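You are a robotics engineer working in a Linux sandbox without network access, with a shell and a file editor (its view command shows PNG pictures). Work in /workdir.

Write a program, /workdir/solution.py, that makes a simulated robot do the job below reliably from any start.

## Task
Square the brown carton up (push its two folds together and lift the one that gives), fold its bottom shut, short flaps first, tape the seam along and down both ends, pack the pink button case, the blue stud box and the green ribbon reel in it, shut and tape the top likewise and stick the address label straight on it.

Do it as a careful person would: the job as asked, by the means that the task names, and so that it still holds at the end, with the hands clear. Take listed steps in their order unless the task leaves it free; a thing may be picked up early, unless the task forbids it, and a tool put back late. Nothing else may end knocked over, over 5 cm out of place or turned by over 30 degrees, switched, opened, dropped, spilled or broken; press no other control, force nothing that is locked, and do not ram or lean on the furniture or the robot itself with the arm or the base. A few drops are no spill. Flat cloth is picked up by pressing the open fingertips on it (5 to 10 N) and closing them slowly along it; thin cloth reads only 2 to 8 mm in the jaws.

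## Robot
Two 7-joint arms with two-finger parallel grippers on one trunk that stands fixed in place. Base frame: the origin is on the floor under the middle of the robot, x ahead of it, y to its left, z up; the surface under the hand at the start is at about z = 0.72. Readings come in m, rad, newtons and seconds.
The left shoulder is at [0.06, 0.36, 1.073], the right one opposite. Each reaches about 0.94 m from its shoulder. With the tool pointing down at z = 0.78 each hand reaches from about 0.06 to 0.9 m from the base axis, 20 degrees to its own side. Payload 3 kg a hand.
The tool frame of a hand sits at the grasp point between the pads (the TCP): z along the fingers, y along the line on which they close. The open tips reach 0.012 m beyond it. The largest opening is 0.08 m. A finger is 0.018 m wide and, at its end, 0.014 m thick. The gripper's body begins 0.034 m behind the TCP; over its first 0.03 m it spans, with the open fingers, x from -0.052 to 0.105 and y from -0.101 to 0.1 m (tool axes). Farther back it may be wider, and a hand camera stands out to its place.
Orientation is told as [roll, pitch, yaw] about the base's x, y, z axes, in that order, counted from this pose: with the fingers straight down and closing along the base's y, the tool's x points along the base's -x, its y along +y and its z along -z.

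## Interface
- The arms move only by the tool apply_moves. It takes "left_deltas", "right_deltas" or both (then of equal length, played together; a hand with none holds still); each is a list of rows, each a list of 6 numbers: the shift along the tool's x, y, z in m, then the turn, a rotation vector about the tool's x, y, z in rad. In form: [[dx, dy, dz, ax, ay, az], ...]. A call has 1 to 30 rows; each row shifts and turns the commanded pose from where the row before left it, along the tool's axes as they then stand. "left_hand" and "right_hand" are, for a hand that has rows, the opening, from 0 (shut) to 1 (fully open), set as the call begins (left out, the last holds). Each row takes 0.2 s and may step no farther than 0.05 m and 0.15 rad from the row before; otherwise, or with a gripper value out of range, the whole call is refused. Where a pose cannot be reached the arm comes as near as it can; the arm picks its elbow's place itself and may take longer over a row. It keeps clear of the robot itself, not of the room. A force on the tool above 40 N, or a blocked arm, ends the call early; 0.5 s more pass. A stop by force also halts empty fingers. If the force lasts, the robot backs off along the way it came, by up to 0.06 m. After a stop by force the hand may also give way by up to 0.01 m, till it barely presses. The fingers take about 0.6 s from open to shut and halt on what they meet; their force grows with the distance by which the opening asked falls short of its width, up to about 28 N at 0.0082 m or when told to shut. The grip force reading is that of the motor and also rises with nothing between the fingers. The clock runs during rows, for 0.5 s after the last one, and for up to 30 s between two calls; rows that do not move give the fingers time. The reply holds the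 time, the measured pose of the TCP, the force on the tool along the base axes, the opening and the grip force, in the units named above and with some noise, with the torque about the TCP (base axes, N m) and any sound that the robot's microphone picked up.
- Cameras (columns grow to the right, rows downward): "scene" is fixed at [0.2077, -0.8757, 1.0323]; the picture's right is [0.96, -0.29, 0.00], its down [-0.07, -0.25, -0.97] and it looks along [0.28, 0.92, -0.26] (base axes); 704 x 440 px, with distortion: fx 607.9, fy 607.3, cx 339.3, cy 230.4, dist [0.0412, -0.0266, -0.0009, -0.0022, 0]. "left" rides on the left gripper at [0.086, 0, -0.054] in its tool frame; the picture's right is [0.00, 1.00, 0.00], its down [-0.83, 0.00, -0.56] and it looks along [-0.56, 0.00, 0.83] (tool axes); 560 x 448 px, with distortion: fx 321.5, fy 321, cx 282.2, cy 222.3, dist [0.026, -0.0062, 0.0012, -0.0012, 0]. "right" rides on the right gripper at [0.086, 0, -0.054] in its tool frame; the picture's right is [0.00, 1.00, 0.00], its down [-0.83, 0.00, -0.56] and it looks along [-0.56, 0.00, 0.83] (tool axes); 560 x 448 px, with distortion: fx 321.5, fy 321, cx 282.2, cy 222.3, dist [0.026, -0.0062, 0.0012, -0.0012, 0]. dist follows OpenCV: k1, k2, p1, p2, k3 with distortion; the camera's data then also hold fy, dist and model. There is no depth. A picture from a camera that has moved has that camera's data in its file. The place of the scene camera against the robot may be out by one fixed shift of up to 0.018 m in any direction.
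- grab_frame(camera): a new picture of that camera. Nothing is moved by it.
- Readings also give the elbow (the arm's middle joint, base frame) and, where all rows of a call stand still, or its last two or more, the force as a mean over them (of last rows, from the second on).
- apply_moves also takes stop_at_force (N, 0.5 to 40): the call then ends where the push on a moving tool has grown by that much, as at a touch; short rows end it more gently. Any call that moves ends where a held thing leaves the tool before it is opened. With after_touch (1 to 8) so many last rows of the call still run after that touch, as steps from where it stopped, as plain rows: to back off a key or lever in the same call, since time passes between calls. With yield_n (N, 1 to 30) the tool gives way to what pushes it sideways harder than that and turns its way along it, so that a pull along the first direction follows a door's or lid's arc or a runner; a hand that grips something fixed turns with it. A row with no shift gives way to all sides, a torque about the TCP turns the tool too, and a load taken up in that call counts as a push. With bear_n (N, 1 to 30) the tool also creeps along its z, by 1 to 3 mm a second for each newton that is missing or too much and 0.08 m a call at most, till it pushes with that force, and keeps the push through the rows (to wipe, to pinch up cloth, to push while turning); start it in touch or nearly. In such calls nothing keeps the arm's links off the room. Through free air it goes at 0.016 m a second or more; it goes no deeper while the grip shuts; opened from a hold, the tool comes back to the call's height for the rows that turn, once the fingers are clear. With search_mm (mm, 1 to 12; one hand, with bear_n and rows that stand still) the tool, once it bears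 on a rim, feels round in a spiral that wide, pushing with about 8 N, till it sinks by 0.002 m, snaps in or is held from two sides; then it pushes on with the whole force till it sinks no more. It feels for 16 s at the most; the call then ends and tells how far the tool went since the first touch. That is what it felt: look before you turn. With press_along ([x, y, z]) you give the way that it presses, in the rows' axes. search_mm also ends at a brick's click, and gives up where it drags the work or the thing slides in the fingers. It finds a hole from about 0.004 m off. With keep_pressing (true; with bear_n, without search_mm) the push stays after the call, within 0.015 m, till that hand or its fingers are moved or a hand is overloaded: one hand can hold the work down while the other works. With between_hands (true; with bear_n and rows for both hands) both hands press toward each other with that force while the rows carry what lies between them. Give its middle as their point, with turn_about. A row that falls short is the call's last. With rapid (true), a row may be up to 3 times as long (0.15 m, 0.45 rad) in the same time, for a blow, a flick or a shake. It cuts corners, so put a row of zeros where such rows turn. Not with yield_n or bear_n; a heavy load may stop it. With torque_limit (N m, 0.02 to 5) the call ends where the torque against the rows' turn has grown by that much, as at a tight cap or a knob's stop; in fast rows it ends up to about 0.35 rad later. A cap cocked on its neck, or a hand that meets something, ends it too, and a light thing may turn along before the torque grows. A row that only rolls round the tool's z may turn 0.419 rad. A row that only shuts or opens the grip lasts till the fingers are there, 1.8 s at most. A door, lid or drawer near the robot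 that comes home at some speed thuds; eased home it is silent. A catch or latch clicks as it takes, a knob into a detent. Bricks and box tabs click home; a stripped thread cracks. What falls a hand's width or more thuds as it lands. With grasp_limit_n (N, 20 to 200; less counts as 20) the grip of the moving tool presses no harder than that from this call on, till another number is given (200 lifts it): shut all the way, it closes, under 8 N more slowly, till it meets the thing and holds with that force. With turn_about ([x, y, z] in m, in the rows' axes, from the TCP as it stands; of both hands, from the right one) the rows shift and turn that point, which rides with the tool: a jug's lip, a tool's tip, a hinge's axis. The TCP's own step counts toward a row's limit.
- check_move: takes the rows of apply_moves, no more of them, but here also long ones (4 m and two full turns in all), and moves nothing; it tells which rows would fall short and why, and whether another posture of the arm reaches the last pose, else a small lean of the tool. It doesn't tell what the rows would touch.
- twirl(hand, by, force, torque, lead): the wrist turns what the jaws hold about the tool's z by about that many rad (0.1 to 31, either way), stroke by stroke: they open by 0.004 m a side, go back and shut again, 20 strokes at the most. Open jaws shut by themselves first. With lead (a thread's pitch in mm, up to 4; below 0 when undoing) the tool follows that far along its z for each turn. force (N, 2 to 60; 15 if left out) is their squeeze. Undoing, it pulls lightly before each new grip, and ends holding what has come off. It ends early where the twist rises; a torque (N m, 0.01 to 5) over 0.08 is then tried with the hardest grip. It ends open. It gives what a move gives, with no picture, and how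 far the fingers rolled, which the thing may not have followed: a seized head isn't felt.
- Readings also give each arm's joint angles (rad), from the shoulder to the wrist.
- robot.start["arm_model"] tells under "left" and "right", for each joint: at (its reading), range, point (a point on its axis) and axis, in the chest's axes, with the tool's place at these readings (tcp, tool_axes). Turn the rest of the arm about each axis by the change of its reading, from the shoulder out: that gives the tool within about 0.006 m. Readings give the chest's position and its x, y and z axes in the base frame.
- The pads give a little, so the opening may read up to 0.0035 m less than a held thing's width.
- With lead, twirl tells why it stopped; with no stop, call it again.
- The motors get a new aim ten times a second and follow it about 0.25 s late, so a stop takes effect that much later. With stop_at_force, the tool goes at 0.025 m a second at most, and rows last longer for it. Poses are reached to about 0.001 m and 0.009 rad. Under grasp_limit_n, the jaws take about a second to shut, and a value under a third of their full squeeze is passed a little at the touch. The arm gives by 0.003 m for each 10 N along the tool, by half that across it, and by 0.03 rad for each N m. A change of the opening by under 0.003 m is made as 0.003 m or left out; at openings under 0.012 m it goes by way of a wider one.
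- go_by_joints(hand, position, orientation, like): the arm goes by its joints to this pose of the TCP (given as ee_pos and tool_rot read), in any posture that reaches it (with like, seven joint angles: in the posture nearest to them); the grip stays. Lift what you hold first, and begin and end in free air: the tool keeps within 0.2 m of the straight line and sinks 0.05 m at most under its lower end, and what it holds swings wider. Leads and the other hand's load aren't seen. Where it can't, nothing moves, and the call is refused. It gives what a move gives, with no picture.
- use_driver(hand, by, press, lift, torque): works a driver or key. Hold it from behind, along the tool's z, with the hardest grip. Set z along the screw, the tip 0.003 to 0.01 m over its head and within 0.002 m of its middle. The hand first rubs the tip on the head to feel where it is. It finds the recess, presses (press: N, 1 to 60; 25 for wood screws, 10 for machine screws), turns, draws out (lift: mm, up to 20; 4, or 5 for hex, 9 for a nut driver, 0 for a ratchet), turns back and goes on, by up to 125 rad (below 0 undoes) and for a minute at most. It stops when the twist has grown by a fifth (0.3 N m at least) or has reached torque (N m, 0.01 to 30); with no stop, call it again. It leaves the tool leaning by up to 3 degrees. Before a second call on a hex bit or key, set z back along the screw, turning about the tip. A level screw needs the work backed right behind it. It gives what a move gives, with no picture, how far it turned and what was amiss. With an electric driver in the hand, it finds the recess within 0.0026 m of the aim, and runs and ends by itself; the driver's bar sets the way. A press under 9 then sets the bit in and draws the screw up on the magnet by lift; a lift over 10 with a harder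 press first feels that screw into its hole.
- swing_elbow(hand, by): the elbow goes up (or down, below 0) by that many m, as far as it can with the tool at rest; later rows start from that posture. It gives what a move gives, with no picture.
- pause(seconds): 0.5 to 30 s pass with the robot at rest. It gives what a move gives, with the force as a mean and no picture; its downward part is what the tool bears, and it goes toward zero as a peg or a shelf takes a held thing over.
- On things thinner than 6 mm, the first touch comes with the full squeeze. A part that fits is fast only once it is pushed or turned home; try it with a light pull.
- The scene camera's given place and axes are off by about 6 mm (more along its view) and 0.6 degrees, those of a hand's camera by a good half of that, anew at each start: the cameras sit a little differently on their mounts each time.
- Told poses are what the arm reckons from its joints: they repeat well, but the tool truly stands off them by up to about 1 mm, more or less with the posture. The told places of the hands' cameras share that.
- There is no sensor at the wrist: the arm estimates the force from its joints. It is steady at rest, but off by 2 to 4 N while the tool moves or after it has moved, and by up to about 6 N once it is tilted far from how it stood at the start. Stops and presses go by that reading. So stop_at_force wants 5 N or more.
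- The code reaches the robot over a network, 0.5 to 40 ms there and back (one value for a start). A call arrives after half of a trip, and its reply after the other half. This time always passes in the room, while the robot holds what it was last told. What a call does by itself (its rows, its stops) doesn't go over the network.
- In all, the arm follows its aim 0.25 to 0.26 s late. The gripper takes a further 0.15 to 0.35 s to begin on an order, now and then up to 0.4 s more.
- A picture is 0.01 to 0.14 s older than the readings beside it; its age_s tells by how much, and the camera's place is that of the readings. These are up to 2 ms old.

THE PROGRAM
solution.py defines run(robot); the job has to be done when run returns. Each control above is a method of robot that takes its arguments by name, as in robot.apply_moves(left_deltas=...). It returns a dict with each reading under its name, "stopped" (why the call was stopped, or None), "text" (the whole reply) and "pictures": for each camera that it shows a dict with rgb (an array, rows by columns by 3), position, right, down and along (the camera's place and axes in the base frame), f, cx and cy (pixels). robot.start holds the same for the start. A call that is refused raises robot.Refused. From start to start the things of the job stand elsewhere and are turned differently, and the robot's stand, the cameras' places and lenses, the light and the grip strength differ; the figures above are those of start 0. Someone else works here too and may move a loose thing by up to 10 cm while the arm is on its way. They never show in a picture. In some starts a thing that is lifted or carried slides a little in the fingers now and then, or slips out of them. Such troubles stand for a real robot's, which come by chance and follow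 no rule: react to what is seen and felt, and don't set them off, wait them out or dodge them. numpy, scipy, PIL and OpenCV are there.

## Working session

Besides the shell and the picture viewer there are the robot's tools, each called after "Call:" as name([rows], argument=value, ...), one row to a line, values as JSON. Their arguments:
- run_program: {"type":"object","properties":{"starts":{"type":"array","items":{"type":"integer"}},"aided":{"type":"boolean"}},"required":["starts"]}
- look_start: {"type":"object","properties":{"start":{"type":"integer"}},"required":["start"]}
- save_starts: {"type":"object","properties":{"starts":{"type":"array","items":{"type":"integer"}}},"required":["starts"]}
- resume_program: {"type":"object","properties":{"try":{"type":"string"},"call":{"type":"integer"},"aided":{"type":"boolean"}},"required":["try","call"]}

Start 0 reads:
t: 0.0
left_ee_pos: [0.6031, 0.1695, 0.9813]
left_tool_rot: [0.0, 0.0, 0.0]
left_wrist_force: [0.0, 0.0, 0.0]
left_wrist_torque: [0.0, 0.0, 0.0]
left_finger_gap: 0.0799
left_gripper_force: 0.0
left_joint angles: [0.278, 0.185, 0.061, 2.075, -0.014, 0.883, 0.347]
left_elbow: [0.192, 0.317, 1.369]
right_ee_pos: [0.4449, -0.2754, 0.9825]
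right_tool_rot: [0.0, 0.0, 0.0]
right_wrist_force: [0.0, 0.0, 0.0]
right_wrist_torque: [0.0, 0.0, 0.0]
right_finger_gap: 0.0799
right_gripper_force: 0.1
right_joint angles: [0.12, -0.339, 0.099, 2.681, 0.047, 0.799, 0.182]
right_elbow: [0.032, -0.3553, 1.398]
chest position: [0.0001, -0.0, 1.0729]
chest axes: [[1.0, 0.0004, 0.0], [-0.0004, 1.0, 0.0], [0.0, 0.0, 1.0]]
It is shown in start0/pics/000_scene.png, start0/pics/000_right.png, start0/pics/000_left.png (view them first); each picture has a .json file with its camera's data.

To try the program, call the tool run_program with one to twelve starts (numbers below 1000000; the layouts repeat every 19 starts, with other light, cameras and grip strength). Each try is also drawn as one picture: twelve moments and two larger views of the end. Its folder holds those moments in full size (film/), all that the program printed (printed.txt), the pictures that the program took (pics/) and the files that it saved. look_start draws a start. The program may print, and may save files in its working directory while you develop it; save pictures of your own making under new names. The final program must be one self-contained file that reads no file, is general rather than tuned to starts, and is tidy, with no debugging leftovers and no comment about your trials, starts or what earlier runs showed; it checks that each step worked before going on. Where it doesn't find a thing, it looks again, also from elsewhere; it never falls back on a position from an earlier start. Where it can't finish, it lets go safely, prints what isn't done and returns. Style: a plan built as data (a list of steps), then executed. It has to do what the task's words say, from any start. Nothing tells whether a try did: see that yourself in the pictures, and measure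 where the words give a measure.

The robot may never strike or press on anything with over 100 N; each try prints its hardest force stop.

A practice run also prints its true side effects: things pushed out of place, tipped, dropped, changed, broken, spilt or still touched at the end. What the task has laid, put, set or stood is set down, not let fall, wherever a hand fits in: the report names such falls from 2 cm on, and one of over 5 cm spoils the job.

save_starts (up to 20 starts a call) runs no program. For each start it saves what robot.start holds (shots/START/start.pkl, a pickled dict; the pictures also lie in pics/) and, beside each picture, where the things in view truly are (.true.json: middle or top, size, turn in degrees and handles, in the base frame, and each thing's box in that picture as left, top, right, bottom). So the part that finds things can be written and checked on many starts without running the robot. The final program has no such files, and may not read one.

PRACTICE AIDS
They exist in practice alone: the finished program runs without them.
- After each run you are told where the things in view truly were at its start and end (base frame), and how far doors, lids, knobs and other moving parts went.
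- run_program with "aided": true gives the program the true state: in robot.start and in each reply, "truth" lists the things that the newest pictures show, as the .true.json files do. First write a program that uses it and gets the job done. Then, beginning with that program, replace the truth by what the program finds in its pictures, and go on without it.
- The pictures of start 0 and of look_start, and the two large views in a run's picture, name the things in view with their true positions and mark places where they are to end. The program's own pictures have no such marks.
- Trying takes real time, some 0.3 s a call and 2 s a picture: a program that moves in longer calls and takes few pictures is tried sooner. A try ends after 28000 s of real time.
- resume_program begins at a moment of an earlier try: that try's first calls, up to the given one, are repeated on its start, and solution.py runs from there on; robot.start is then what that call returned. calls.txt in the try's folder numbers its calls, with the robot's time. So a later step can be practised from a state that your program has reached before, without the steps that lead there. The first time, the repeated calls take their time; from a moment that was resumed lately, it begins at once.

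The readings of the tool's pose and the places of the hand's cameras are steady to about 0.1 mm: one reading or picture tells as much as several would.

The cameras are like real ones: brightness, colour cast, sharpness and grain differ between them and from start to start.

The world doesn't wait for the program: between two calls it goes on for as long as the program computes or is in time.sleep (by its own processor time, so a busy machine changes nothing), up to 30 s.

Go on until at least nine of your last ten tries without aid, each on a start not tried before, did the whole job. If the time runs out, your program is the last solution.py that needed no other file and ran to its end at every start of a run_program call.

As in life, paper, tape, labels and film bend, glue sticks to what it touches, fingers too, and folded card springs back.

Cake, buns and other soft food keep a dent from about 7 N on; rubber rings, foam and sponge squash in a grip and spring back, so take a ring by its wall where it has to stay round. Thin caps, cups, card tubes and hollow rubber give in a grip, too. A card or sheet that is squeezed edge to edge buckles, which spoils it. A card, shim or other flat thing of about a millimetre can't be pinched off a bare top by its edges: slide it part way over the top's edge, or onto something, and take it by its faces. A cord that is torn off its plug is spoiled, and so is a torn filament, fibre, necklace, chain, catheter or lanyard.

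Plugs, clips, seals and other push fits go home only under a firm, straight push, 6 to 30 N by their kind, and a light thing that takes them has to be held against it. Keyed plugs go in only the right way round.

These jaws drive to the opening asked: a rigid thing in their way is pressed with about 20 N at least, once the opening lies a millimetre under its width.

```bash
cd /workdir; ls -laR . | head -50; nproc; free -g; python3 -c "import cv2, scipy, numpy; print(cv2.__version__, scipy.__version__, numpy.__version__)"
```

```text
.:
total 16
drwxr-xr-x  4 agent agent 4096 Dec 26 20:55 .
drwxr-xr-x 22 root  root  4096 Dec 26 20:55 ..
drwxr-xr-x  2 agent agent 4096 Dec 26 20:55 pics
drwxr-xr-x  3 agent agent 4096 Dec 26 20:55 start0

./pics:
total 8
drwxr-xr-x 2 agent agent 4096 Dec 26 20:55 .
drwxr-xr-x 4 agent agent 4096 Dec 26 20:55 ..

./start0:
total 12
drwxr-xr-x 3 agent agent 4096 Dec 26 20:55 .
drwxr-xr-x 4 agent agent 4096 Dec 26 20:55 ..
drwxr-xr-x 2 agent agent 4096 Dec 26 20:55 pics

./start0/pics:
total 992
drwxr-xr-x 2 agent agent   4096 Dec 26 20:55 .
drwxr-xr-x 3 agent agent   4096 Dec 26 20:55 ..
-rw-r--r-- 1 agent agent    275 Jan  1  1970 000_left.json
-rw-r--r-- 1 agent agent 284930 Jan  1  1970 000_left.png
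-rw-r--r-- 1 agent agent    275 Jan  1  1970 000_right.json
-rw-r--r-- 1 agent agent 305148 Jan  1  1970 000_right.png
-rw-r--r-- 1 agent agent    279 Jan  1  1970 000_scene.json
-rw-r--r-- 1 agent agent 398755 Jan  1  1970 000_scene.png
2
               total        used        free      shared  buff/cache   available
Mem:               3           0           3           0           0           3
Swap:              0           0           0
4.12.0 1.16.1 2.3.5
```

View /workdir/start0/pics/000_scene.png

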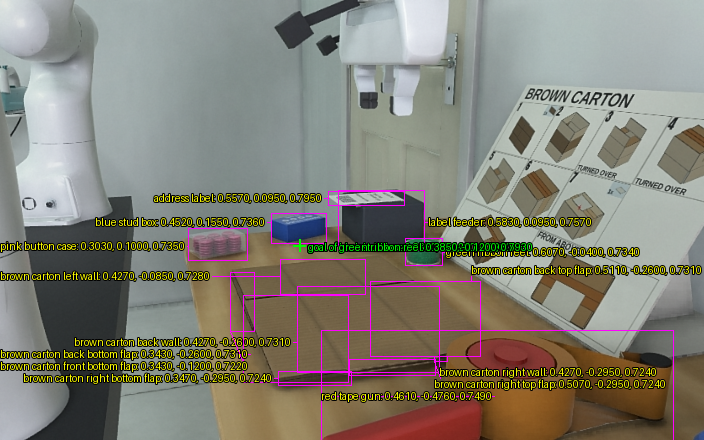

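View /workdir/start0/pics/000_right.png

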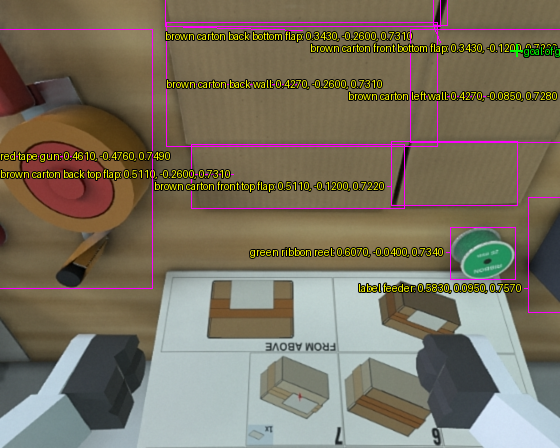

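View /workdir/start0/pics/000_left.png

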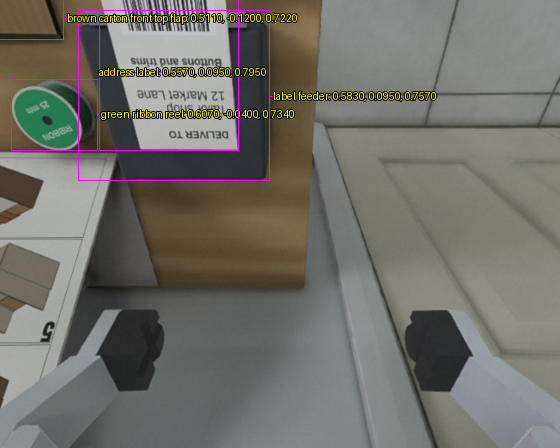

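Call:
save_starts(starts=[0,1,2,3,4,5,6,7,8,9,10,11,12,13,14,15,16,17,18])

```text
shots/0: start.pkl, pics/000_scene.true.json, pics/000_right.true.json, pics/000_left.true.json
shots/1: start.pkl, pics/000_scene.true.json, pics/000_right.true.json, pics/000_left.true.json
shots/2: start.pkl, pics/000_scene.true.json, pics/000_right.true.json, pics/000_left.true.json
shots/3: start.pkl, pics/000_scene.true.json, pics/000_right.true.json, pics/000_left.true.json
shots/4: start.pkl, pics/000_scene.true.json, pics/000_right.true.json, pics/000_left.true.json
shots/5: start.pkl, pics/000_scene.true.json, pics/000_right.true.json, pics/000_left.true.json
shots/6: start.pkl, pics/000_scene.true.json, pics/000_right.true.json, pics/000_left.true.json
shots/7: start.pkl, pics/000_scene.true.json, pics/000_right.true.json, pics/000_left.true.json
shots/8: start.pkl, pics/000_scene.true.json, pics/000_right.true.json, pics/000_left.true.json
shots/9: start.pkl, pics/000_scene.true.json, pics/000_right.true.json, pics/000_left.true.json
shots/10: start.pkl, pics/000_scene.true.json, pics/000_right.true.json, pics/000_left.true.json
shots/11: start.pkl, pics/000_scene.true.json, pics/000_right.true.json, pics/000_left.true.json
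shots/12: start.pkl, pics/000_scene.true.json, pics/000_right.true.json, pics/000_left.true.json
shots/13: start.pkl, pics/000_scene.true.json, pics/000_right.true.json, pics/000_left.true.json
shots/14: start.pkl, pics/000_scene.true.json, pics/000_right.true.json, pics/000_left.true.json
shots/15: start.pkl, pics/000_scene.true.json, pics/000_right.true.json, pics/000_left.true.json
shots/16: start.pkl, pics/000_scene.true.json, pics/000_right.true.json, pics/000_left.true.json
shots/17: start.pkl, pics/000_scene.true.json, pics/000_right.true.json, pics/000_left.true.json
shots/18: start.pkl, pics/000_scene.true.json, pics/000_right.true.json, pics/000_left.true.json
```

```bash
cd /workdir; cat start0/pics/*.json; ls -R shots | head -40
```

```text
{"position": [0.5162, 0.1698, 1.0346], "right": [0.0014, 1.0, -0.0001], "down": [0.8275, -0.0011, 0.5615], "along": [0.5615, -0.0009, -0.8275], "f": 321.5, "cx": 282.2, "cy": 222.3, "fy": 321.0, "dist": [0.026, -0.0062, 0.0012, -0.0012, 0], "model": "radial", "age_s": 0.031}{"position": [0.3589, -0.2761, 1.0365], "right": [0.0017, 1.0, 0.0003], "down": [0.8274, -0.0016, 0.5616], "along": [0.5616, -0.0007, -0.8274], "f": 321.5, "cx": 282.2, "cy": 222.3, "fy": 321.0, "dist": [0.026, -0.0062, 0.0012, -0.0012, 0], "model": "radial", "age_s": 0.023}{"position": [0.2077, -0.8757, 1.0323], "right": [0.9565, -0.2916, 0.0], "down": [-0.0749, -0.2457, -0.9665], "along": [0.2818, 0.9245, -0.2568], "f": 607.9, "cx": 339.3, "cy": 230.4, "fy": 607.3, "dist": [0.0412, -0.0266, -0.0009, -0.0022, 0], "model": "radial", "age_s": 0.091}shots:
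0
1
10
11
12
13
14
15
16
17
18
2
3
4
5
6
7
8
9

shots/0:
pics
start.pkl

shots/0/pics:
000_left.json
000_left.png
000_left.true.json
000_right.json
000_right.png
000_right.true.json
000_scene.json
000_scene.png
000_scene.true.json

shots/1:
pics
start.pkl
```

```bash
cd /workdir; cat shots/0/pics/000_scene.true.json; echo; python3 -c "
import pickle
s=pickle.load(open('shots/0/start.pkl','rb'))
for k,v in s.items():
    if k!='pictures': print(k,':',v)
for k,v in s['pictures'].items(): print(k,{a:b for a,b in v.items() if a!='rgb'})
"
```

```text
{"time_s": 0.0, "things": [{"name": "pink button case", "centre": [0.303, 0.1, 0.735], "size": [0.08, 0.052, 0.03], "yaw": 17.0, "tilt": 0, "foot_top_z": [0.72, 0.75], "box": [188, 228, 247, 260]}, {"name": "brown carton inside", "top": [0.385, -0.12, 0.793], "size": [0.198, 0.128], "yaw": -90.0}, {"name": "blue stud box", "centre": [0.452, 0.155, 0.736], "size": [0.085, 0.05, 0.032], "yaw": -157.0, "tilt": 0, "foot_top_z": [0.72, 0.752], "box": [271, 213, 326, 243]}, {"name": "green ribbon reel", "centre": [0.607, -0.04, 0.734], "size": [0.056, 0.056, 0.028], "yaw": -70.0, "tilt": 0, "foot_top_z": [0.72, 0.748], "box": [405, 238, 442, 265]}, {"name": "address label", "centre": [0.557, 0.095, 0.795], "size": [0.076, 0.114, 0.0], "yaw": -90.0, "tilt": 0, "foot_top_z": [0.794, 0.796], "box": [328, 191, 404, 205]}, {"name": "label feeder", "centre": [0.583, 0.095, 0.757], "size": [0.12, 0.118, 0.075], "yaw": -90.0, "tilt": 0, "foot_top_z": [0.72, 0.795], "box": [338, 190, 424, 250]}, {"name": "brown carton back wall", "centre": [0.427, -0.26, 0.731], "moves": "turns", "axis": [-1.0, 0.0, 0.0], "pivot": [0.427, -0.365, 0.729], "now": 178.0, "shut_open": [90.0, 0.0], "box": [297, 286, 439, 372]}, {"name": "brown carton right wall",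 "centre": [0.427, -0.295, 0.724], "moves": "turns", "axis": [-1.0, 0.0, 0.0], "pivot": [0.427, -0.225, 0.723], "now": 2.0, "shut_open": [90.0, 0.0], "box": [349, 359, 435, 375]}, {"name": "brown carton back top flap", "centre": [0.511, -0.26, 0.731], "handles": [[0.538, -0.26, 0.731]], "moves": "turns", "axis": [0.0, 1.0, 0.0], "pivot": [0.475, -0.26, 0.731], "now": 0.0, "shut_open": [90.0, 0.0], "box": [370, 281, 480, 356]}, {"name": "brown carton right top flap", "centre": [0.507, -0.295, 0.724], "handles": [[0.534, -0.295, 0.724]], "moves": "turns", "axis": [0.0, -1.0, 0.03], "pivot": [0.471, -0.295, 0.724], "now": -0.0, "shut_open": [90.0, 0.0], "box": [434, 356, 447, 361]}, {"name": "brown carton back bottom flap", "centre": [0.343, -0.26, 0.731], "handles": [[0.316, -0.294, 0.731]], "moves": "turns", "axis": [0.0, -1.0, 0.0], "pivot": [0.379, -0.26, 0.731], "now": 0.0, "shut_open": [90.0, 0.0], "box": [243, 295, 348, 382]}, {"name": "brown carton right bottom flap", "centre": [0.347, -0.295, 0.724], "handles": [[0.32, -0.273, 0.723]], "moves": "turns", "axis": [0.0, 1.0, -0.03], "pivot": [0.383, -0.295, 0.724], "now": -0.0, "shut_open": [90.0, 0.0], "box": [278, 371, 351, 385]}, {"name": "red tape gun", "centre": [0.461, -0.476, 0.749], "size": [0.307, 0.125, 0.058], "yaw": 10.0, "tilt": 0, "foot_top_z": [0.72, 0.778], "handles": [[0.372, -0.509, 0.749]], "box": [321, 330, 673, 462]}, {"name": "brown carton front top flap", "centre": [0.511, -0.12, 0.722], "handles": [[0.538, -0.12, 0.722]], "moves": "turns", "axis": [0.0, -1.0, 0.0], "pivot": [0.475, -0.12, 0.722], "now": 0.0, "shut_open": [90.0, 0.0]}, {"name": "brown carton left wall", "centre": [0.427, -0.085, 0.728], "moves": "turns", "axis": [-1.0, 0.0, 0.0], "pivot": [0.427, -0.155, 0.729], "now": 2.0, "shut_open":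 [90.0, 0.0], "box": [280, 259, 365, 294]}, {"name": "brown carton front bottom flap", "centre": [0.343, -0.12, 0.722], "handles": [[0.316, -0.086, 0.722]], "moves": "turns", "axis": [0.0, 1.0, 0.0], "pivot": [0.379, -0.12, 0.722], "now": 0.0, "shut_open": [90.0, 0.0], "box": [230, 272, 254, 331]}]}
stopped : None
text : t: 0.0
left_ee_pos: [0.6031, 0.1695, 0.9813]
left_tool_rot: [0.0, 0.0, 0.0]
left_wrist_force: [0.0, 0.0, 0.0]
left_wrist_torque: [0.0, 0.0, 0.0]
left_finger_gap: 0.0799
left_gripper_force: 0.0
left_joint angles: [0.278, 0.185, 0.061, 2.075, -0.014, 0.883, 0.347]
left_elbow: [0.192, 0.317, 1.369]
right_ee_pos: [0.4449, -0.2754, 0.9825]
right_tool_rot: [0.0, 0.0, 0.0]
right_wrist_force: [0.0, 0.0, 0.0]
right_wrist_torque: [0.0, 0.0, 0.0]
right_finger_gap: 0.0799
right_gripper_force: 0.1
right_joint angles: [0.12, -0.339, 0.099, 2.681, 0.047, 0.799, 0.182]
right_elbow: [0.032, -0.3553, 1.398]
chest position: [0.0001, -0.0, 1.0729]
chest axes: [[1.0, 0.0004, 0.0], [-0.0004, 1.0, 0.0], [0.0, 0.0, 1.0]]
t : 0.0
left_ee_pos : [0.6031, 0.1695, 0.9813]
left_tool_rot : [0.0, 0.0, 0.0]
left_wrist_force : [0.0, 0.0, 0.0]
left_wrist_torque : [0.0, 0.0, 0.0]
left_finger_gap : 0.0799
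left_gripper_force : 0.0
left_joint angles : [0.278, 0.185, 0.061, 2.075, -0.014, 0.883, 0.347]
left_elbow : [0.192, 0.317, 1.369]
right_ee_pos : [0.4449, -0.2754, 0.9825]
right_tool_rot : [0.0, 0.0, 0.0]
right_wrist_force : [0.0, 0.0, 0.0]
right_wrist_torque : [0.0, 0.0, 0.0]
right_finger_gap : 0.0799
right_gripper_force : 0.1
right_joint angles : [0.12, -0.339, 0.099, 2.681, 0.047, 0.799, 0.182]
right_elbow : [0.032, -0.3553, 1.398]
chest position : [0.0001, -0.0, 1.0729]
chest axes : [[1.0, 0.0004, 0.0], [-0.0004, 1.0, 0.0], [0.0, 0.0, 1.0]]
arm_model : {'left': {'at': [0.27803, 0.18431, 0.06126, 2.07537, -0.01449, 0.88314, 0.34767], 'range': [[-2.86234, 2.86234], [-1.72788, 1.72788], [-2.86234, 2.86234], [0.10472, 3.03687], [-2.86234, 2.86234], [-0.57596, 3.12414], [-3.64774, 2.07694]], 'point': [[0.06, 0.36, 0.0], [0.06, 0.36, 0.0], [0.1157, 0.3441, 0.3106], [0.1922, 0.317, 0.2955], [0.5206, 0.1993, 0.1152], [0.5206, 0.1993, 0.1152], [0.6033, 0.1694, 0.0081]], 'axis': [[0.0, 0.0, -1.0], [0.2745, 0.9616, 0.0], [-0.1763, 0.0503, -0.9831], [0.3319, 0.9433, -0.0112], [-0.726, 0.263, 0.6355], [0.3406, 0.9402, 0.0], [0.0009, -0.0003, 1.0]], 'slides': [False, False, False, False, False, False, False], 'tcp': [0.6032, 0.1694, -0.0919], 'tool_axes': [[-1.0, -0.0001, 0.0009], [-0.0001, 1.0, 0.0003], [-0.0009, 0.0003, -1.0]]}, 'right': {'at': [0.11956, -0.33842, 0.09879, 2.68013, 0.0466, 0.79954, 0.18117], 'range': [[-2.86234, 2.86234], [-1.72788, 1.72788], [-2.86234, 2.86234], [0.10472, 3.03687], [-2.86234, 2.86234], [-0.57596, 3.12414], [-3.64774, 2.07694]], 'point': [[0.06, -0.36, 0.0], [0.06, -0.36, 0.0], [-0.0441, -0.3725, 0.2981], [0.0318, -0.3552, 0.3253], [0.3583, -0.2916, 0.1165], [0.3583, -0.2916, 0.1165], [0.4448, -0.2758, 0.0095]], 'axis': [[0.0, 0.0, 1.0], [-0.1193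, 0.9929, 0.0], [-0.3296, -0.0396, 0.9433], [-0.2112, 0.9769, -0.0328], [0.7049, 0.129, -0.6975], [-0.1794, 0.9838, 0.0007], [-0.0007, 0.0005, -1.0]], 'slides': [False, False, False, False, False, False, False], 'tcp': [0.4447, -0.2757, -0.0905], 'tool_axes': [[-1.0, 0.0009, 0.0007], [0.0009, 1.0, 0.0005], [-0.0007, 0.0005, -1.0]]}}
scene {'position': array([ 0.2077, -0.8757,  1.0323]), 'right': array([ 0.9565, -0.2916,  0.    ]), 'down': array([-0.0749, -0.2457, -0.9665]), 'along': array([ 0.2818,  0.9245, -0.2568]), 'f': 607.9, 'cx': 339.3, 'cy': 230.4, 'fy': 607.3, 'dist': array([ 0.0412, -0.0266, -0.0009, -0.0022,  0.    ]), 'model': 'radial', 'age_s': 0.091}
right {'position': array([ 0.3589, -0.2761,  1.0365]), 'right': array([1.7e-03, 1.0e+00, 3.0e-04]), 'down': array([ 0.8274, -0.0016,  0.5616]), 'along': array([ 5.616e-01, -7.000e-04, -8.274e-01]), 'f': 321.5, 'cx': 282.2, 'cy': 222.3, 'fy': 321.0, 'dist': array([ 0.026 , -0.0062,  0.0012, -0.0012,  0.    ]), 'model': 'radial', 'age_s': 0.023}
left {'position': array([0.5162, 0.1698, 1.0346]), 'right': array([ 1.4e-03,  1.0e+00, -1.0e-04]), 'down': array([ 0.8275, -0.0011,  0.5615]), 'along': array([ 0.5615, -0.0009, -0.8275]), 'f': 321.5, 'cx': 282.2, 'cy': 222.3, 'fy': 321.0, 'dist': array([ 0.026 , -0.0062,  0.0012, -0.0012,  0.    ]), 'model': 'radial', 'age_s': 0.031}
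```

```bash
cd /workdir; python3 -c "
import cv2,numpy as np
for j,r in enumerate([range(0,6),range(6,12),range(12,18)]):
    ims=[cv2.imread(f'shots/{i}/pics/000_scene.png') for i in r]
    rows=[np.hstack(ims[k:k+2]) for k in range(0,6,2)]
    cv2.imwrite(f'/tmp/sc{j}.png',np.vstack(rows))
"
```

```text
(no output)
```

View /tmp/sc0.png

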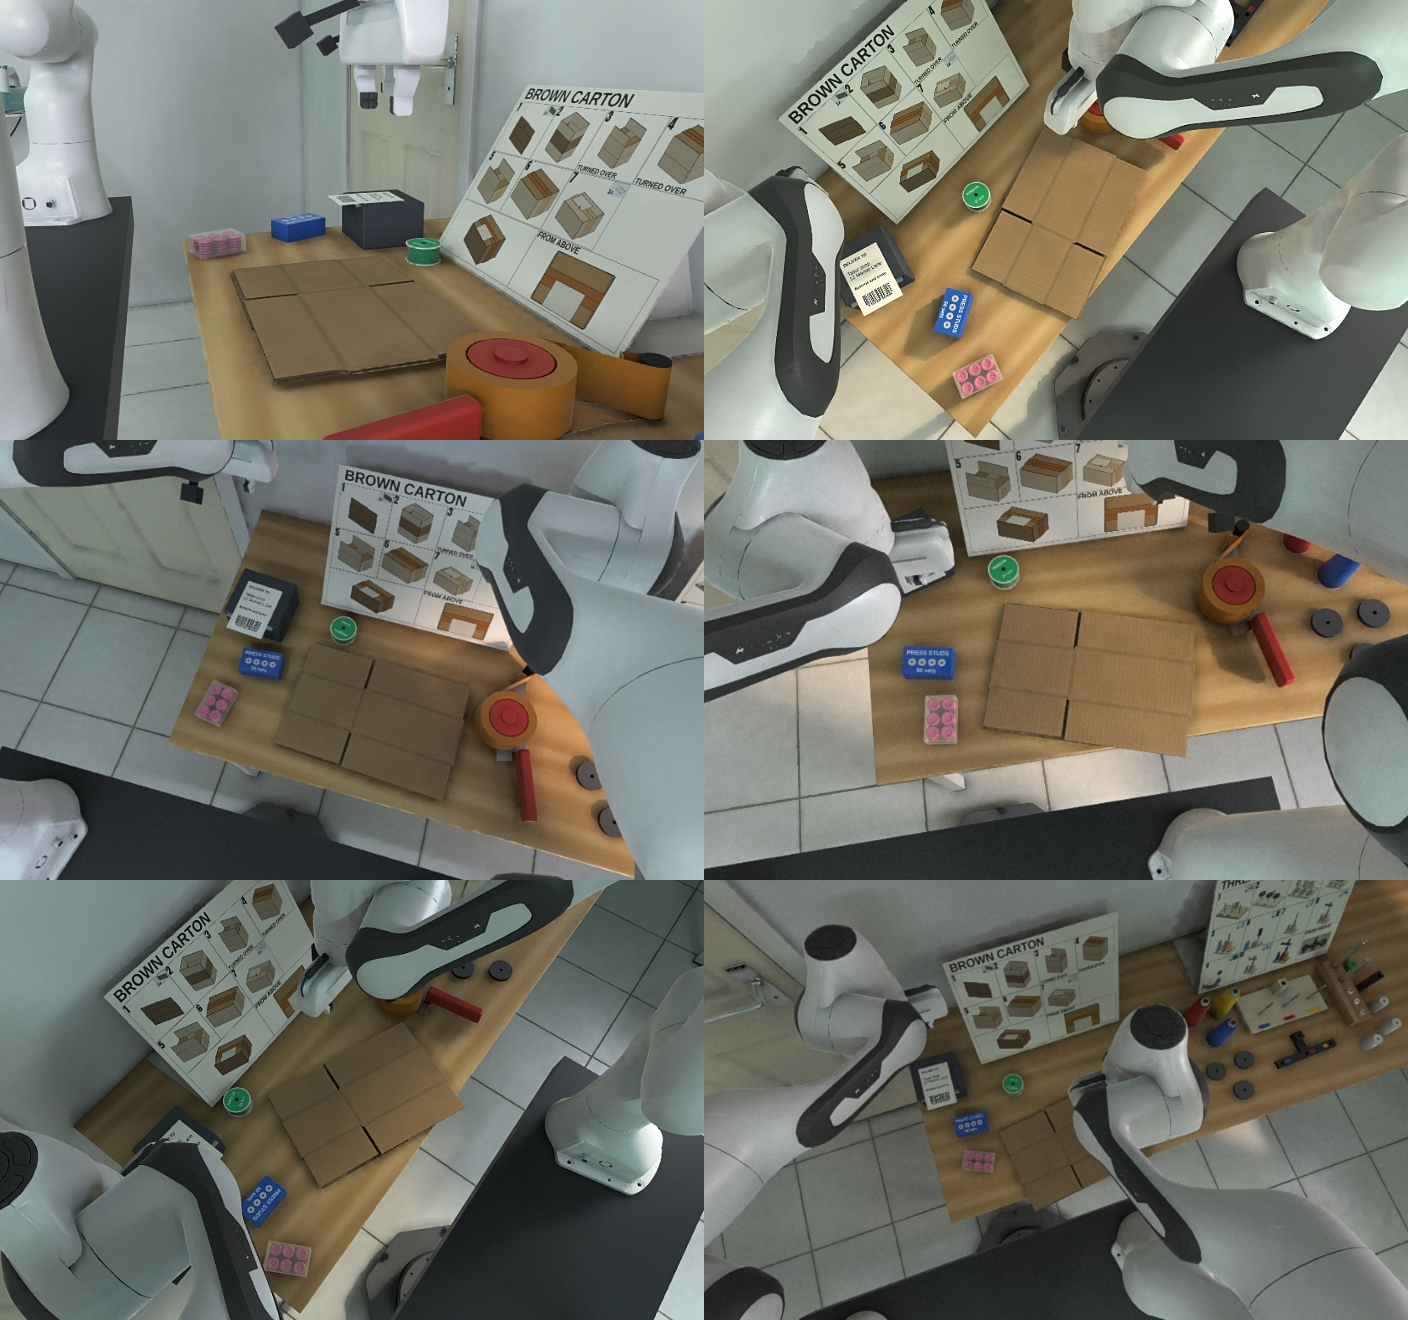

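View /tmp/sc1.png

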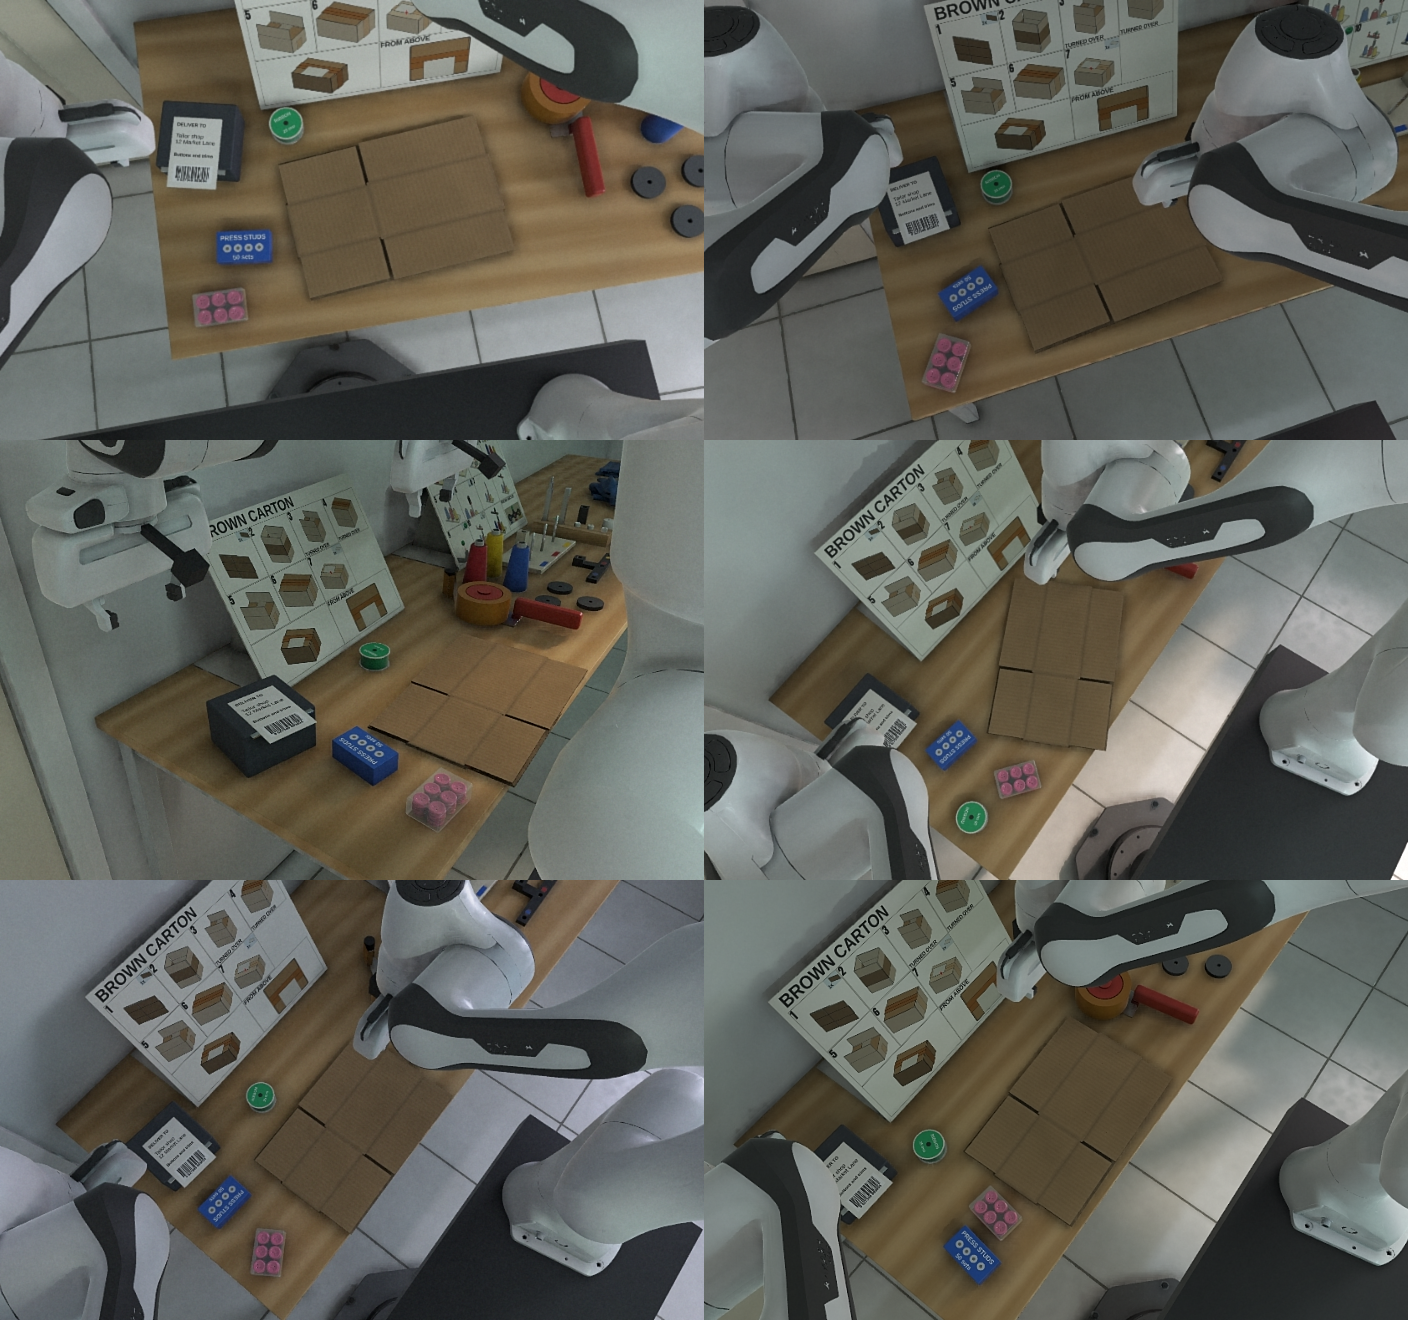

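```bash
cd /workdir; cat > /tmp/t.py <<'E'
import json,pickle,glob
names=set()
T={}
for i in range(19):
    d={}
    for f in glob.glob(f'shots/{i}/pics/*.true.json'):
        for t in json.load(open(f))['things']: d[t['name']]=t
    T[i]=d; names|=set(d)
print(sorted(names))
for n in ['brown carton inside','red tape gun','pink button case','blue stud box','green ribbon reel','address label','label feeder']:
    print(n)
    for i in range(19):
        t=T[i].get(n)
        if t: print(' ',i,t.get('centre',t.get('top')),t['size'],t['yaw'])
for i in range(19):
    s=pickle.load(open(f'shots/{i}/start.pkl','rb'))
    print(i,s['left_ee_pos'],s['right_ee_pos'],s['chest position'],s['arm_model']['left']['point'][0],s['pictures']['scene']['position'],s['pictures']['left']['f'],s['pictures']['left']['rgb'].shape)
E
python3 /tmp/t.py
```

```text
['address label', 'blue stud box', 'blue thread cone', 'brown carton', 'brown carton back bottom flap', 'brown carton back top flap', 'brown carton back wall', 'brown carton front bottom flap', 'brown carton front top flap', 'brown carton inside', 'brown carton left bottom flap', 'brown carton left top flap', 'brown carton left wall', 'brown carton right bottom flap', 'brown carton right top flap', 'brown carton right wall', 'door lever', 'green ribbon reel', 'label feeder', 'leaflet', 'pink button case', 'red tape gun', 'red thread cone', 'yellow thread cone']
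brown carton inside
  0 [0.385, -0.12, 0.793] [0.198, 0.128] -90.0
  1 [0.39, -0.116, 0.793] [0.198, 0.128] -76.0
  2 [0.377, -0.115, 0.793] [0.198, 0.128] -93.0
  3 [0.36, -0.157, 0.793] [0.198, 0.128] -107.0
  4 [0.439, -0.074, 0.793] [0.198, 0.128] -113.0
  5 [0.299, -0.209, 0.793] [0.198, 0.128] -83.0
  6 [0.394, -0.08, 0.793] [0.198, 0.128] -85.0
  7 [0.474, -0.109, 0.793] [0.198, 0.128] -86.0
  8 [0.321, -0.042, 0.793] [0.198, 0.128] -88.0
  9 [0.448, -0.163, 0.793] [0.198, 0.128] -63.0
  10 [0.378, -0.193, 0.793] [0.198, 0.128] -89.0
  11 [0.446, -0.145, 0.793] [0.198, 0.128] -88.0
  12 [0.46, -0.212, 0.793] [0.198, 0.128] -77.0
  13 [0.504, -0.233, 0.793] [0.198, 0.128] -67.0
  14 [0.385, -0.12, 0.793] [0.198, 0.128] -90.0
  15 [0.319, -0.235, 0.793] [0.198, 0.128] -86.0
  16 [0.356, -0.11, 0.793] [0.198, 0.128] -84.0
  17 [0.325, -0.145, 0.793] [0.198, 0.128] -75.0
  18 [0.341, -0.225, 0.793] [0.198, 0.128] -56.0
red tape gun
  0 [0.461, -0.476, 0.749] [0.307, 0.125, 0.058] 10.0
  1 [0.504, -0.43, 0.749] [0.307, 0.125, 0.058] 3.0
  2 [0.437, -0.456, 0.749] [0.307, 0.125, 0.058] 14.0
  3 [0.456, -0.52, 0.749] [0.307, 0.125, 0.058] 8.0
  4 [0.505, -0.428, 0.749] [0.307, 0.125, 0.058] 8.0
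  5 [0.454, -0.579, 0.749] [0.307, 0.125, 0.058] 10.0
  6 [0.555, -0.458, 0.749] [0.307, 0.125, 0.058] -2.0
  7 [0.549, -0.463, 0.749] [0.307, 0.125, 0.058] 8.0
  8 [0.467, -0.401, 0.749] [0.307, 0.125, 0.058] 3.0
  9 [0.534, -0.49, 0.749] [0.307, 0.125, 0.058] 9.0
  10 [0.5, -0.569, 0.749] [0.307, 0.125, 0.058] 6.0
  11 [0.555, -0.477, 0.749] [0.307, 0.125, 0.058] 9.0
  12 [0.539, -0.528, 0.749] [0.307, 0.125, 0.058] 5.0
  13 [0.569, -0.53, 0.749] [0.307, 0.125, 0.058] 9.0
  14 [0.461, -0.476, 0.749] [0.307, 0.125, 0.058] 10.0
  15 [0.448, -0.554, 0.749] [0.307, 0.125, 0.058] 18.0
  16 [0.463, -0.451, 0.749] [0.307, 0.125, 0.058] 2.0
  17 [0.435, -0.452, 0.749] [0.307, 0.125, 0.058] 11.0
  18 [0.45, -0.548, 0.749] [0.307, 0.125, 0.058] 5.0
pink button case
  0 [0.303, 0.1, 0.735] [0.08, 0.052, 0.03] 17.0
  1 [0.371, 0.165, 0.735] [0.08, 0.052, 0.03] 65.0
  2 [0.354, 0.129, 0.735] [0.08, 0.052, 0.03] -8.0
  3 [0.341, 0.03, 0.735] [0.08, 0.052, 0.03] -7.0
  4 [0.377, 0.191, 0.735] [0.08, 0.052, 0.03] -152.0
  5 [0.384, -0.016, 0.735] [0.08, 0.052, 0.03] -114.0
  6 [0.322, 0.16, 0.735] [0.08, 0.052, 0.03] 89.0
  7 [0.417, 0.127, 0.735] [0.08, 0.052, 0.03] 147.0
  8 [0.306, 0.15, 0.735] [0.08, 0.052, 0.03] 86.0
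  9 [0.441, 0.038, 0.735] [0.08, 0.052, 0.03] 51.0
  10 [0.397, 0.026, 0.735] [0.08, 0.052, 0.03] 123.0
  11 [0.484, 0.016, 0.735] [0.08, 0.052, 0.03] 172.0
  12 [0.421, 0.045, 0.735] [0.08, 0.052, 0.03] 63.0
  13 [0.412, -0.007, 0.735] [0.08, 0.052, 0.03] -36.0
  14 [0.354, 0.155, 0.735] [0.08, 0.052, 0.03] -18.0
  15 [0.326, -0.024, 0.735] [0.08, 0.052, 0.03] -61.0
  16 [0.308, 0.106, 0.735] [0.08, 0.052, 0.03] -179.0
  17 [0.304, 0.114, 0.735] [0.08, 0.052, 0.03] 92.0
  18 [0.363, 0.0, 0.735] [0.08, 0.052, 0.03] 105.0
blue stud box
  0 [0.452, 0.155, 0.736] [0.085, 0.05, 0.032] -157.0
  1 [0.483, 0.107, 0.736] [0.085, 0.05, 0.032] 115.0
  2 [0.46, 0.068, 0.736] [0.085, 0.05, 0.032] -85.0
  3 [0.443, 0.041, 0.736] [0.085, 0.05, 0.032] -101.0
  4 [0.482, 0.138, 0.736] [0.085, 0.05, 0.032] 89.0
  5 [0.486, -0.025, 0.736] [0.085, 0.05, 0.032] -95.0
  6 [0.411, 0.108, 0.736] [0.085, 0.05, 0.032] -97.0
  7 [0.518, 0.065, 0.736] [0.085, 0.05, 0.032] 108.0
  8 [0.434, 0.137, 0.736] [0.085, 0.05, 0.032] -11.0
  9 [0.583, 0.06, 0.736] [0.085, 0.05, 0.032] 79.0
  10 [0.521, 0.008, 0.736] [0.085, 0.05, 0.032] 87.0
  11 [0.47, 0.094, 0.736] [0.085, 0.05, 0.032] 172.0
  12 [0.571, 0.022, 0.736] [0.085, 0.05, 0.032] 23.0
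  13 [0.513, 0.033, 0.736] [0.085, 0.05, 0.032] -110.0
  14 [0.476, 0.058, 0.736] [0.085, 0.05, 0.032] 97.0
  15 [0.443, -0.007, 0.736] [0.085, 0.05, 0.032] 131.0
  16 [0.413, 0.121, 0.736] [0.085, 0.05, 0.032] 164.0
  17 [0.42, 0.055, 0.736] [0.085, 0.05, 0.032] 4.0
  18 [0.45, 0.062, 0.736] [0.085, 0.05, 0.032] -97.0
green ribbon reel
  0 [0.607, -0.04, 0.734] [0.056, 0.056, 0.028] -70.0
  1 [0.608, -0.098, 0.734] [0.056, 0.056, 0.028] -102.0
  2 [0.58, -0.076, 0.734] [0.056, 0.056, 0.028] 78.0
  3 [0.598, -0.111, 0.734] [0.056, 0.056, 0.028] -60.0
  4 [0.657, 0.01, 0.734] [0.056, 0.056, 0.028] -70.0
  5 [0.556, -0.167, 0.734] [0.056, 0.056, 0.028] 62.0
  6 [0.607, 0.01, 0.734] [0.056, 0.056, 0.028] -70.0
  7 [0.697, -0.033, 0.734] [0.056, 0.056, 0.028] -74.0
  8 [0.577, -0.101, 0.734] [0.056, 0.056, 0.028] -7.0
  9 [0.469, 0.142, 0.734] [0.056, 0.056, 0.028] -72.0
  10 [0.607, -0.193, 0.734] [0.056, 0.056, 0.028] -64.0
  11 [0.654, -0.007, 0.734] [0.056, 0.056, 0.028] 152.0
  12 [0.675, -0.128, 0.734] [0.056, 0.056, 0.028] -11.0
  13 [0.687, -0.119, 0.734] [0.056, 0.056, 0.028] -83.0
  14 [0.59, -0.143, 0.734] [0.056, 0.056, 0.028] -70.0
  15 [0.574, -0.21, 0.734] [0.056, 0.056, 0.028] -80.0
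  16 [0.577, 0.012, 0.734] [0.056, 0.056, 0.028] -59.0
  17 [0.578, -0.126, 0.734] [0.056, 0.056, 0.028] -79.0
  18 [0.546, -0.101, 0.734] [0.056, 0.056, 0.028] -62.0
address label
  0 [0.557, 0.095, 0.795] [0.076, 0.114, 0.0] -90.0
  1 [0.631, 0.156, 0.795] [0.076, 0.114, 0.0] -110.0
  2 [0.551, 0.105, 0.795] [0.076, 0.114, 0.0] -94.0
  3 [0.62, 0.042, 0.795] [0.076, 0.114, 0.0] -71.0
  4 [0.639, 0.155, 0.795] [0.076, 0.114, 0.0] -91.0
  5 [0.599, 0.022, 0.795] [0.076, 0.114, 0.0] -93.0
  6 [0.563, 0.157, 0.795] [0.076, 0.114, 0.0] -103.0
  7 [0.669, 0.108, 0.795] [0.076, 0.114, 0.0] -86.0
  8 [0.553, 0.198, 0.795] [0.076, 0.114, 0.0] -106.0
  9 [0.703, 0.104, 0.795] [0.076, 0.114, 0.0] -90.0
  10 [0.632, -0.01, 0.795] [0.076, 0.114, 0.0] -94.0
  11 [0.697, 0.121, 0.795] [0.076, 0.114, 0.0] -91.0
  12 [0.696, 0.031, 0.795] [0.076, 0.114, 0.0] -89.0
  13 [0.649, 0.064, 0.795] [0.076, 0.114, 0.0] -106.0
  14 [0.557, 0.095, 0.795] [0.076, 0.114, 0.0] -90.0
  15 [0.546, 0.005, 0.795] [0.076, 0.114, 0.0] -92.0
  16 [0.585, 0.147, 0.795] [0.076, 0.114, 0.0] -80.0
  17 [0.602, 0.091, 0.795] [0.076, 0.114, 0.0] -70.0
  18 [0.538, 0.064, 0.795] [0.076, 0.114, 0.0] -90.0
label feeder
  0 [0.583, 0.095, 0.757] [0.12, 0.118, 0.075] -90.0
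  1 [0.656, 0.147, 0.757] [0.12, 0.118, 0.075] -110.0
  2 [0.577, 0.103, 0.757] [0.12, 0.118, 0.075] -94.0
  3 [0.644, 0.05, 0.757] [0.12, 0.118, 0.075] -71.0
  4 [0.665, 0.155, 0.757] [0.12, 0.118, 0.075] -91.0
  5 [0.625, 0.021, 0.757] [0.12, 0.118, 0.075] -93.0
  6 [0.588, 0.151, 0.757] [0.12, 0.118, 0.075] -103.0
  7 [0.695, 0.11, 0.757] [0.12, 0.118, 0.075] -86.0
  8 [0.578, 0.191, 0.757] [0.12, 0.118, 0.075] -106.0
  9 [0.729, 0.104, 0.757] [0.12, 0.118, 0.075] -90.0
  10 [0.658, -0.011, 0.757] [0.12, 0.118, 0.075] -94.0
  11 [0.723, 0.12, 0.757] [0.12, 0.118, 0.075] -91.0
  12 [0.722, 0.031, 0.757] [0.12, 0.118, 0.075] -89.0
  13 [0.674, 0.057, 0.757] [0.12, 0.118, 0.075] -106.0
  14 [0.583, 0.095, 0.757] [0.12, 0.118, 0.075] -90.0
  15 [0.572, 0.004, 0.757] [0.12, 0.118, 0.075] -92.0
  16 [0.611, 0.152, 0.757] [0.12, 0.118, 0.075] -80.0
  17 [0.626, 0.1, 0.757] [0.12, 0.118, 0.075] -70.0
  18 [0.564, 0.064, 0.757] [0.12, 0.118, 0.075] -90.0
0 [0.6031, 0.1695, 0.9813] [0.4449, -0.2754, 0.9825] [0.0001, -0.0, 1.0729] [0.06, 0.36, 0.0] [ 0.2077 -0.8757  1.0323] 321.5 (448, 560, 3)
1 [0.6746, 0.1837, 1.0044] [0.4887, -0.2861, 1.005] [-0.0001, 0.0, 1.0729] [0.06, 0.36, 0.0] [0.2987 0.071  1.6815] 321.5 (448, 560, 3)
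2 [0.6763, 0.1661, 1.0109] [0.5771, -0.3731, 1.0501] [-0.0001, -0.0, 1.0731] [0.06, 0.36, 0.0] [ 0.1582 -0.1853  1.6833] 321.5 (448, 560, 3)
3 [0.4837, 0.0478, 0.9782] [0.5569, -0.3894, 0.9776] [-0.0001, -0.0, 1.0729] [0.06, 0.36, 0.0] [ 0.1353 -0.1164  1.6436] 321.5 (448, 560, 3)
4 [0.5242, 0.2738, 1.0106] [0.5543, -0.2138, 0.9673] [-0.0, -0.0, 1.0731] [0.06, 0.36, 0.0] [0.2641 0.1955 1.6547] 321.5 (448, 560, 3)
5 [0.6688, 0.0148, 0.9851] [0.3979, -0.3564, 1.0076] [-0.0001, -0.0, 1.0729] [0.06, 0.36, 0.0] [ 0.2465 -0.16    1.7221] 321.5 (448, 560, 3)
6 [0.4768, 0.2318, 1.0597] [0.6441, -0.2352, 1.0178] [0.0, -0.0003, 1.0731] [0.06, 0.36, 0.0] [ 0.2491 -0.0195  1.6934] 321.5 (448, 560, 3)
7 [0.6264, 0.1903, 0.9907] [0.4799, -0.2662, 1.0] [0.0, -0.0001, 1.0729] [0.06, 0.36, 0.0] [0.2164 0.0445 1.6651] 321.5 (448, 560, 3)
8 [0.6185, 0.3244, 0.9971] [0.5166, -0.1603, 1.0155] [0.0, -0.0, 1.0727] [0.06, 0.36, 0.0] [0.0583 0.6912 1.3146] 321.5 (448, 560, 3)
9 [0.599, 0.2084, 1.0026] [0.5657, -0.2966, 0.9889] [-0.0001, 0.0002, 1.0727] [0.06, 0.36, 0.0] [0.3449 0.0776 1.6937] 321.5 (448, 560, 3)
10 [0.5495, 0.1298, 1.0288] [0.4224, -0.3667, 1.0052] [-0.0001, -0.0, 1.0729] [0.06, 0.36, 0.0] [0.2572 0.0038 1.7218] 321.5 (448, 560, 3)
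11 [0.6403, 0.2329, 1.031] [0.6072, -0.2976, 0.9811] [0.0, 0.0001, 1.0731] [0.06, 0.36, 0.0] [0.3044 0.1224 1.6896] 321.5 (448, 560, 3)
12 [0.5423, 0.142, 1.046] [0.5012, -0.4029, 0.9854] [0.0001, 0.0001, 1.073] [0.06, 0.36, 0.0] [ 0.2233 -0.015   1.6497] 321.5 (448, 560, 3)
13 [0.5411, 0.1212, 0.9965] [0.5404, -0.3857, 1.0174] [0.0, -0.0001, 1.073] [0.06, 0.36, 0.0] [ 0.2688 -0.0943  1.6638] 321.5 (448, 560, 3)
14 [0.6003, 0.1995, 0.9877] [0.4734, -0.2977, 0.9666] [-0.0, -0.0, 1.0731] [0.06, 0.36, 0.0] [0.1857 0.6045 1.3041] 321.5 (448, 560, 3)
15 [0.4075, 0.0469, 1.0513] [0.5215, -0.4325, 1.0584] [0.0001, 0.0, 1.073] [0.06, 0.36, 0.0] [ 0.2046 -0.1168  1.7006] 321.5 (448, 560, 3)
16 [0.4765, 0.2343, 0.9851] [0.6218, -0.2618, 1.0065] [0.0, 0.0001, 1.0731] [0.06, 0.36, 0.0] [ 0.1549 -0.1022  1.6773] 321.5 (448, 560, 3)
17 [0.5358, 0.1472, 1.0491] [0.5723, -0.3829, 0.9958] [0.0002, 0.0001, 1.073] [0.06, 0.36, 0.0] [ 0.0818 -0.1329  1.6537] 321.5 (448, 560, 3)
18 [0.4788, 0.0758, 1.0] [0.557, -0.3817, 0.9752] [-0.0, -0.0001, 1.073] [0.06, 0.36, 0.0] [ 0.2077 -0.0617  1.6681] 321.5 (448, 560, 3)
```

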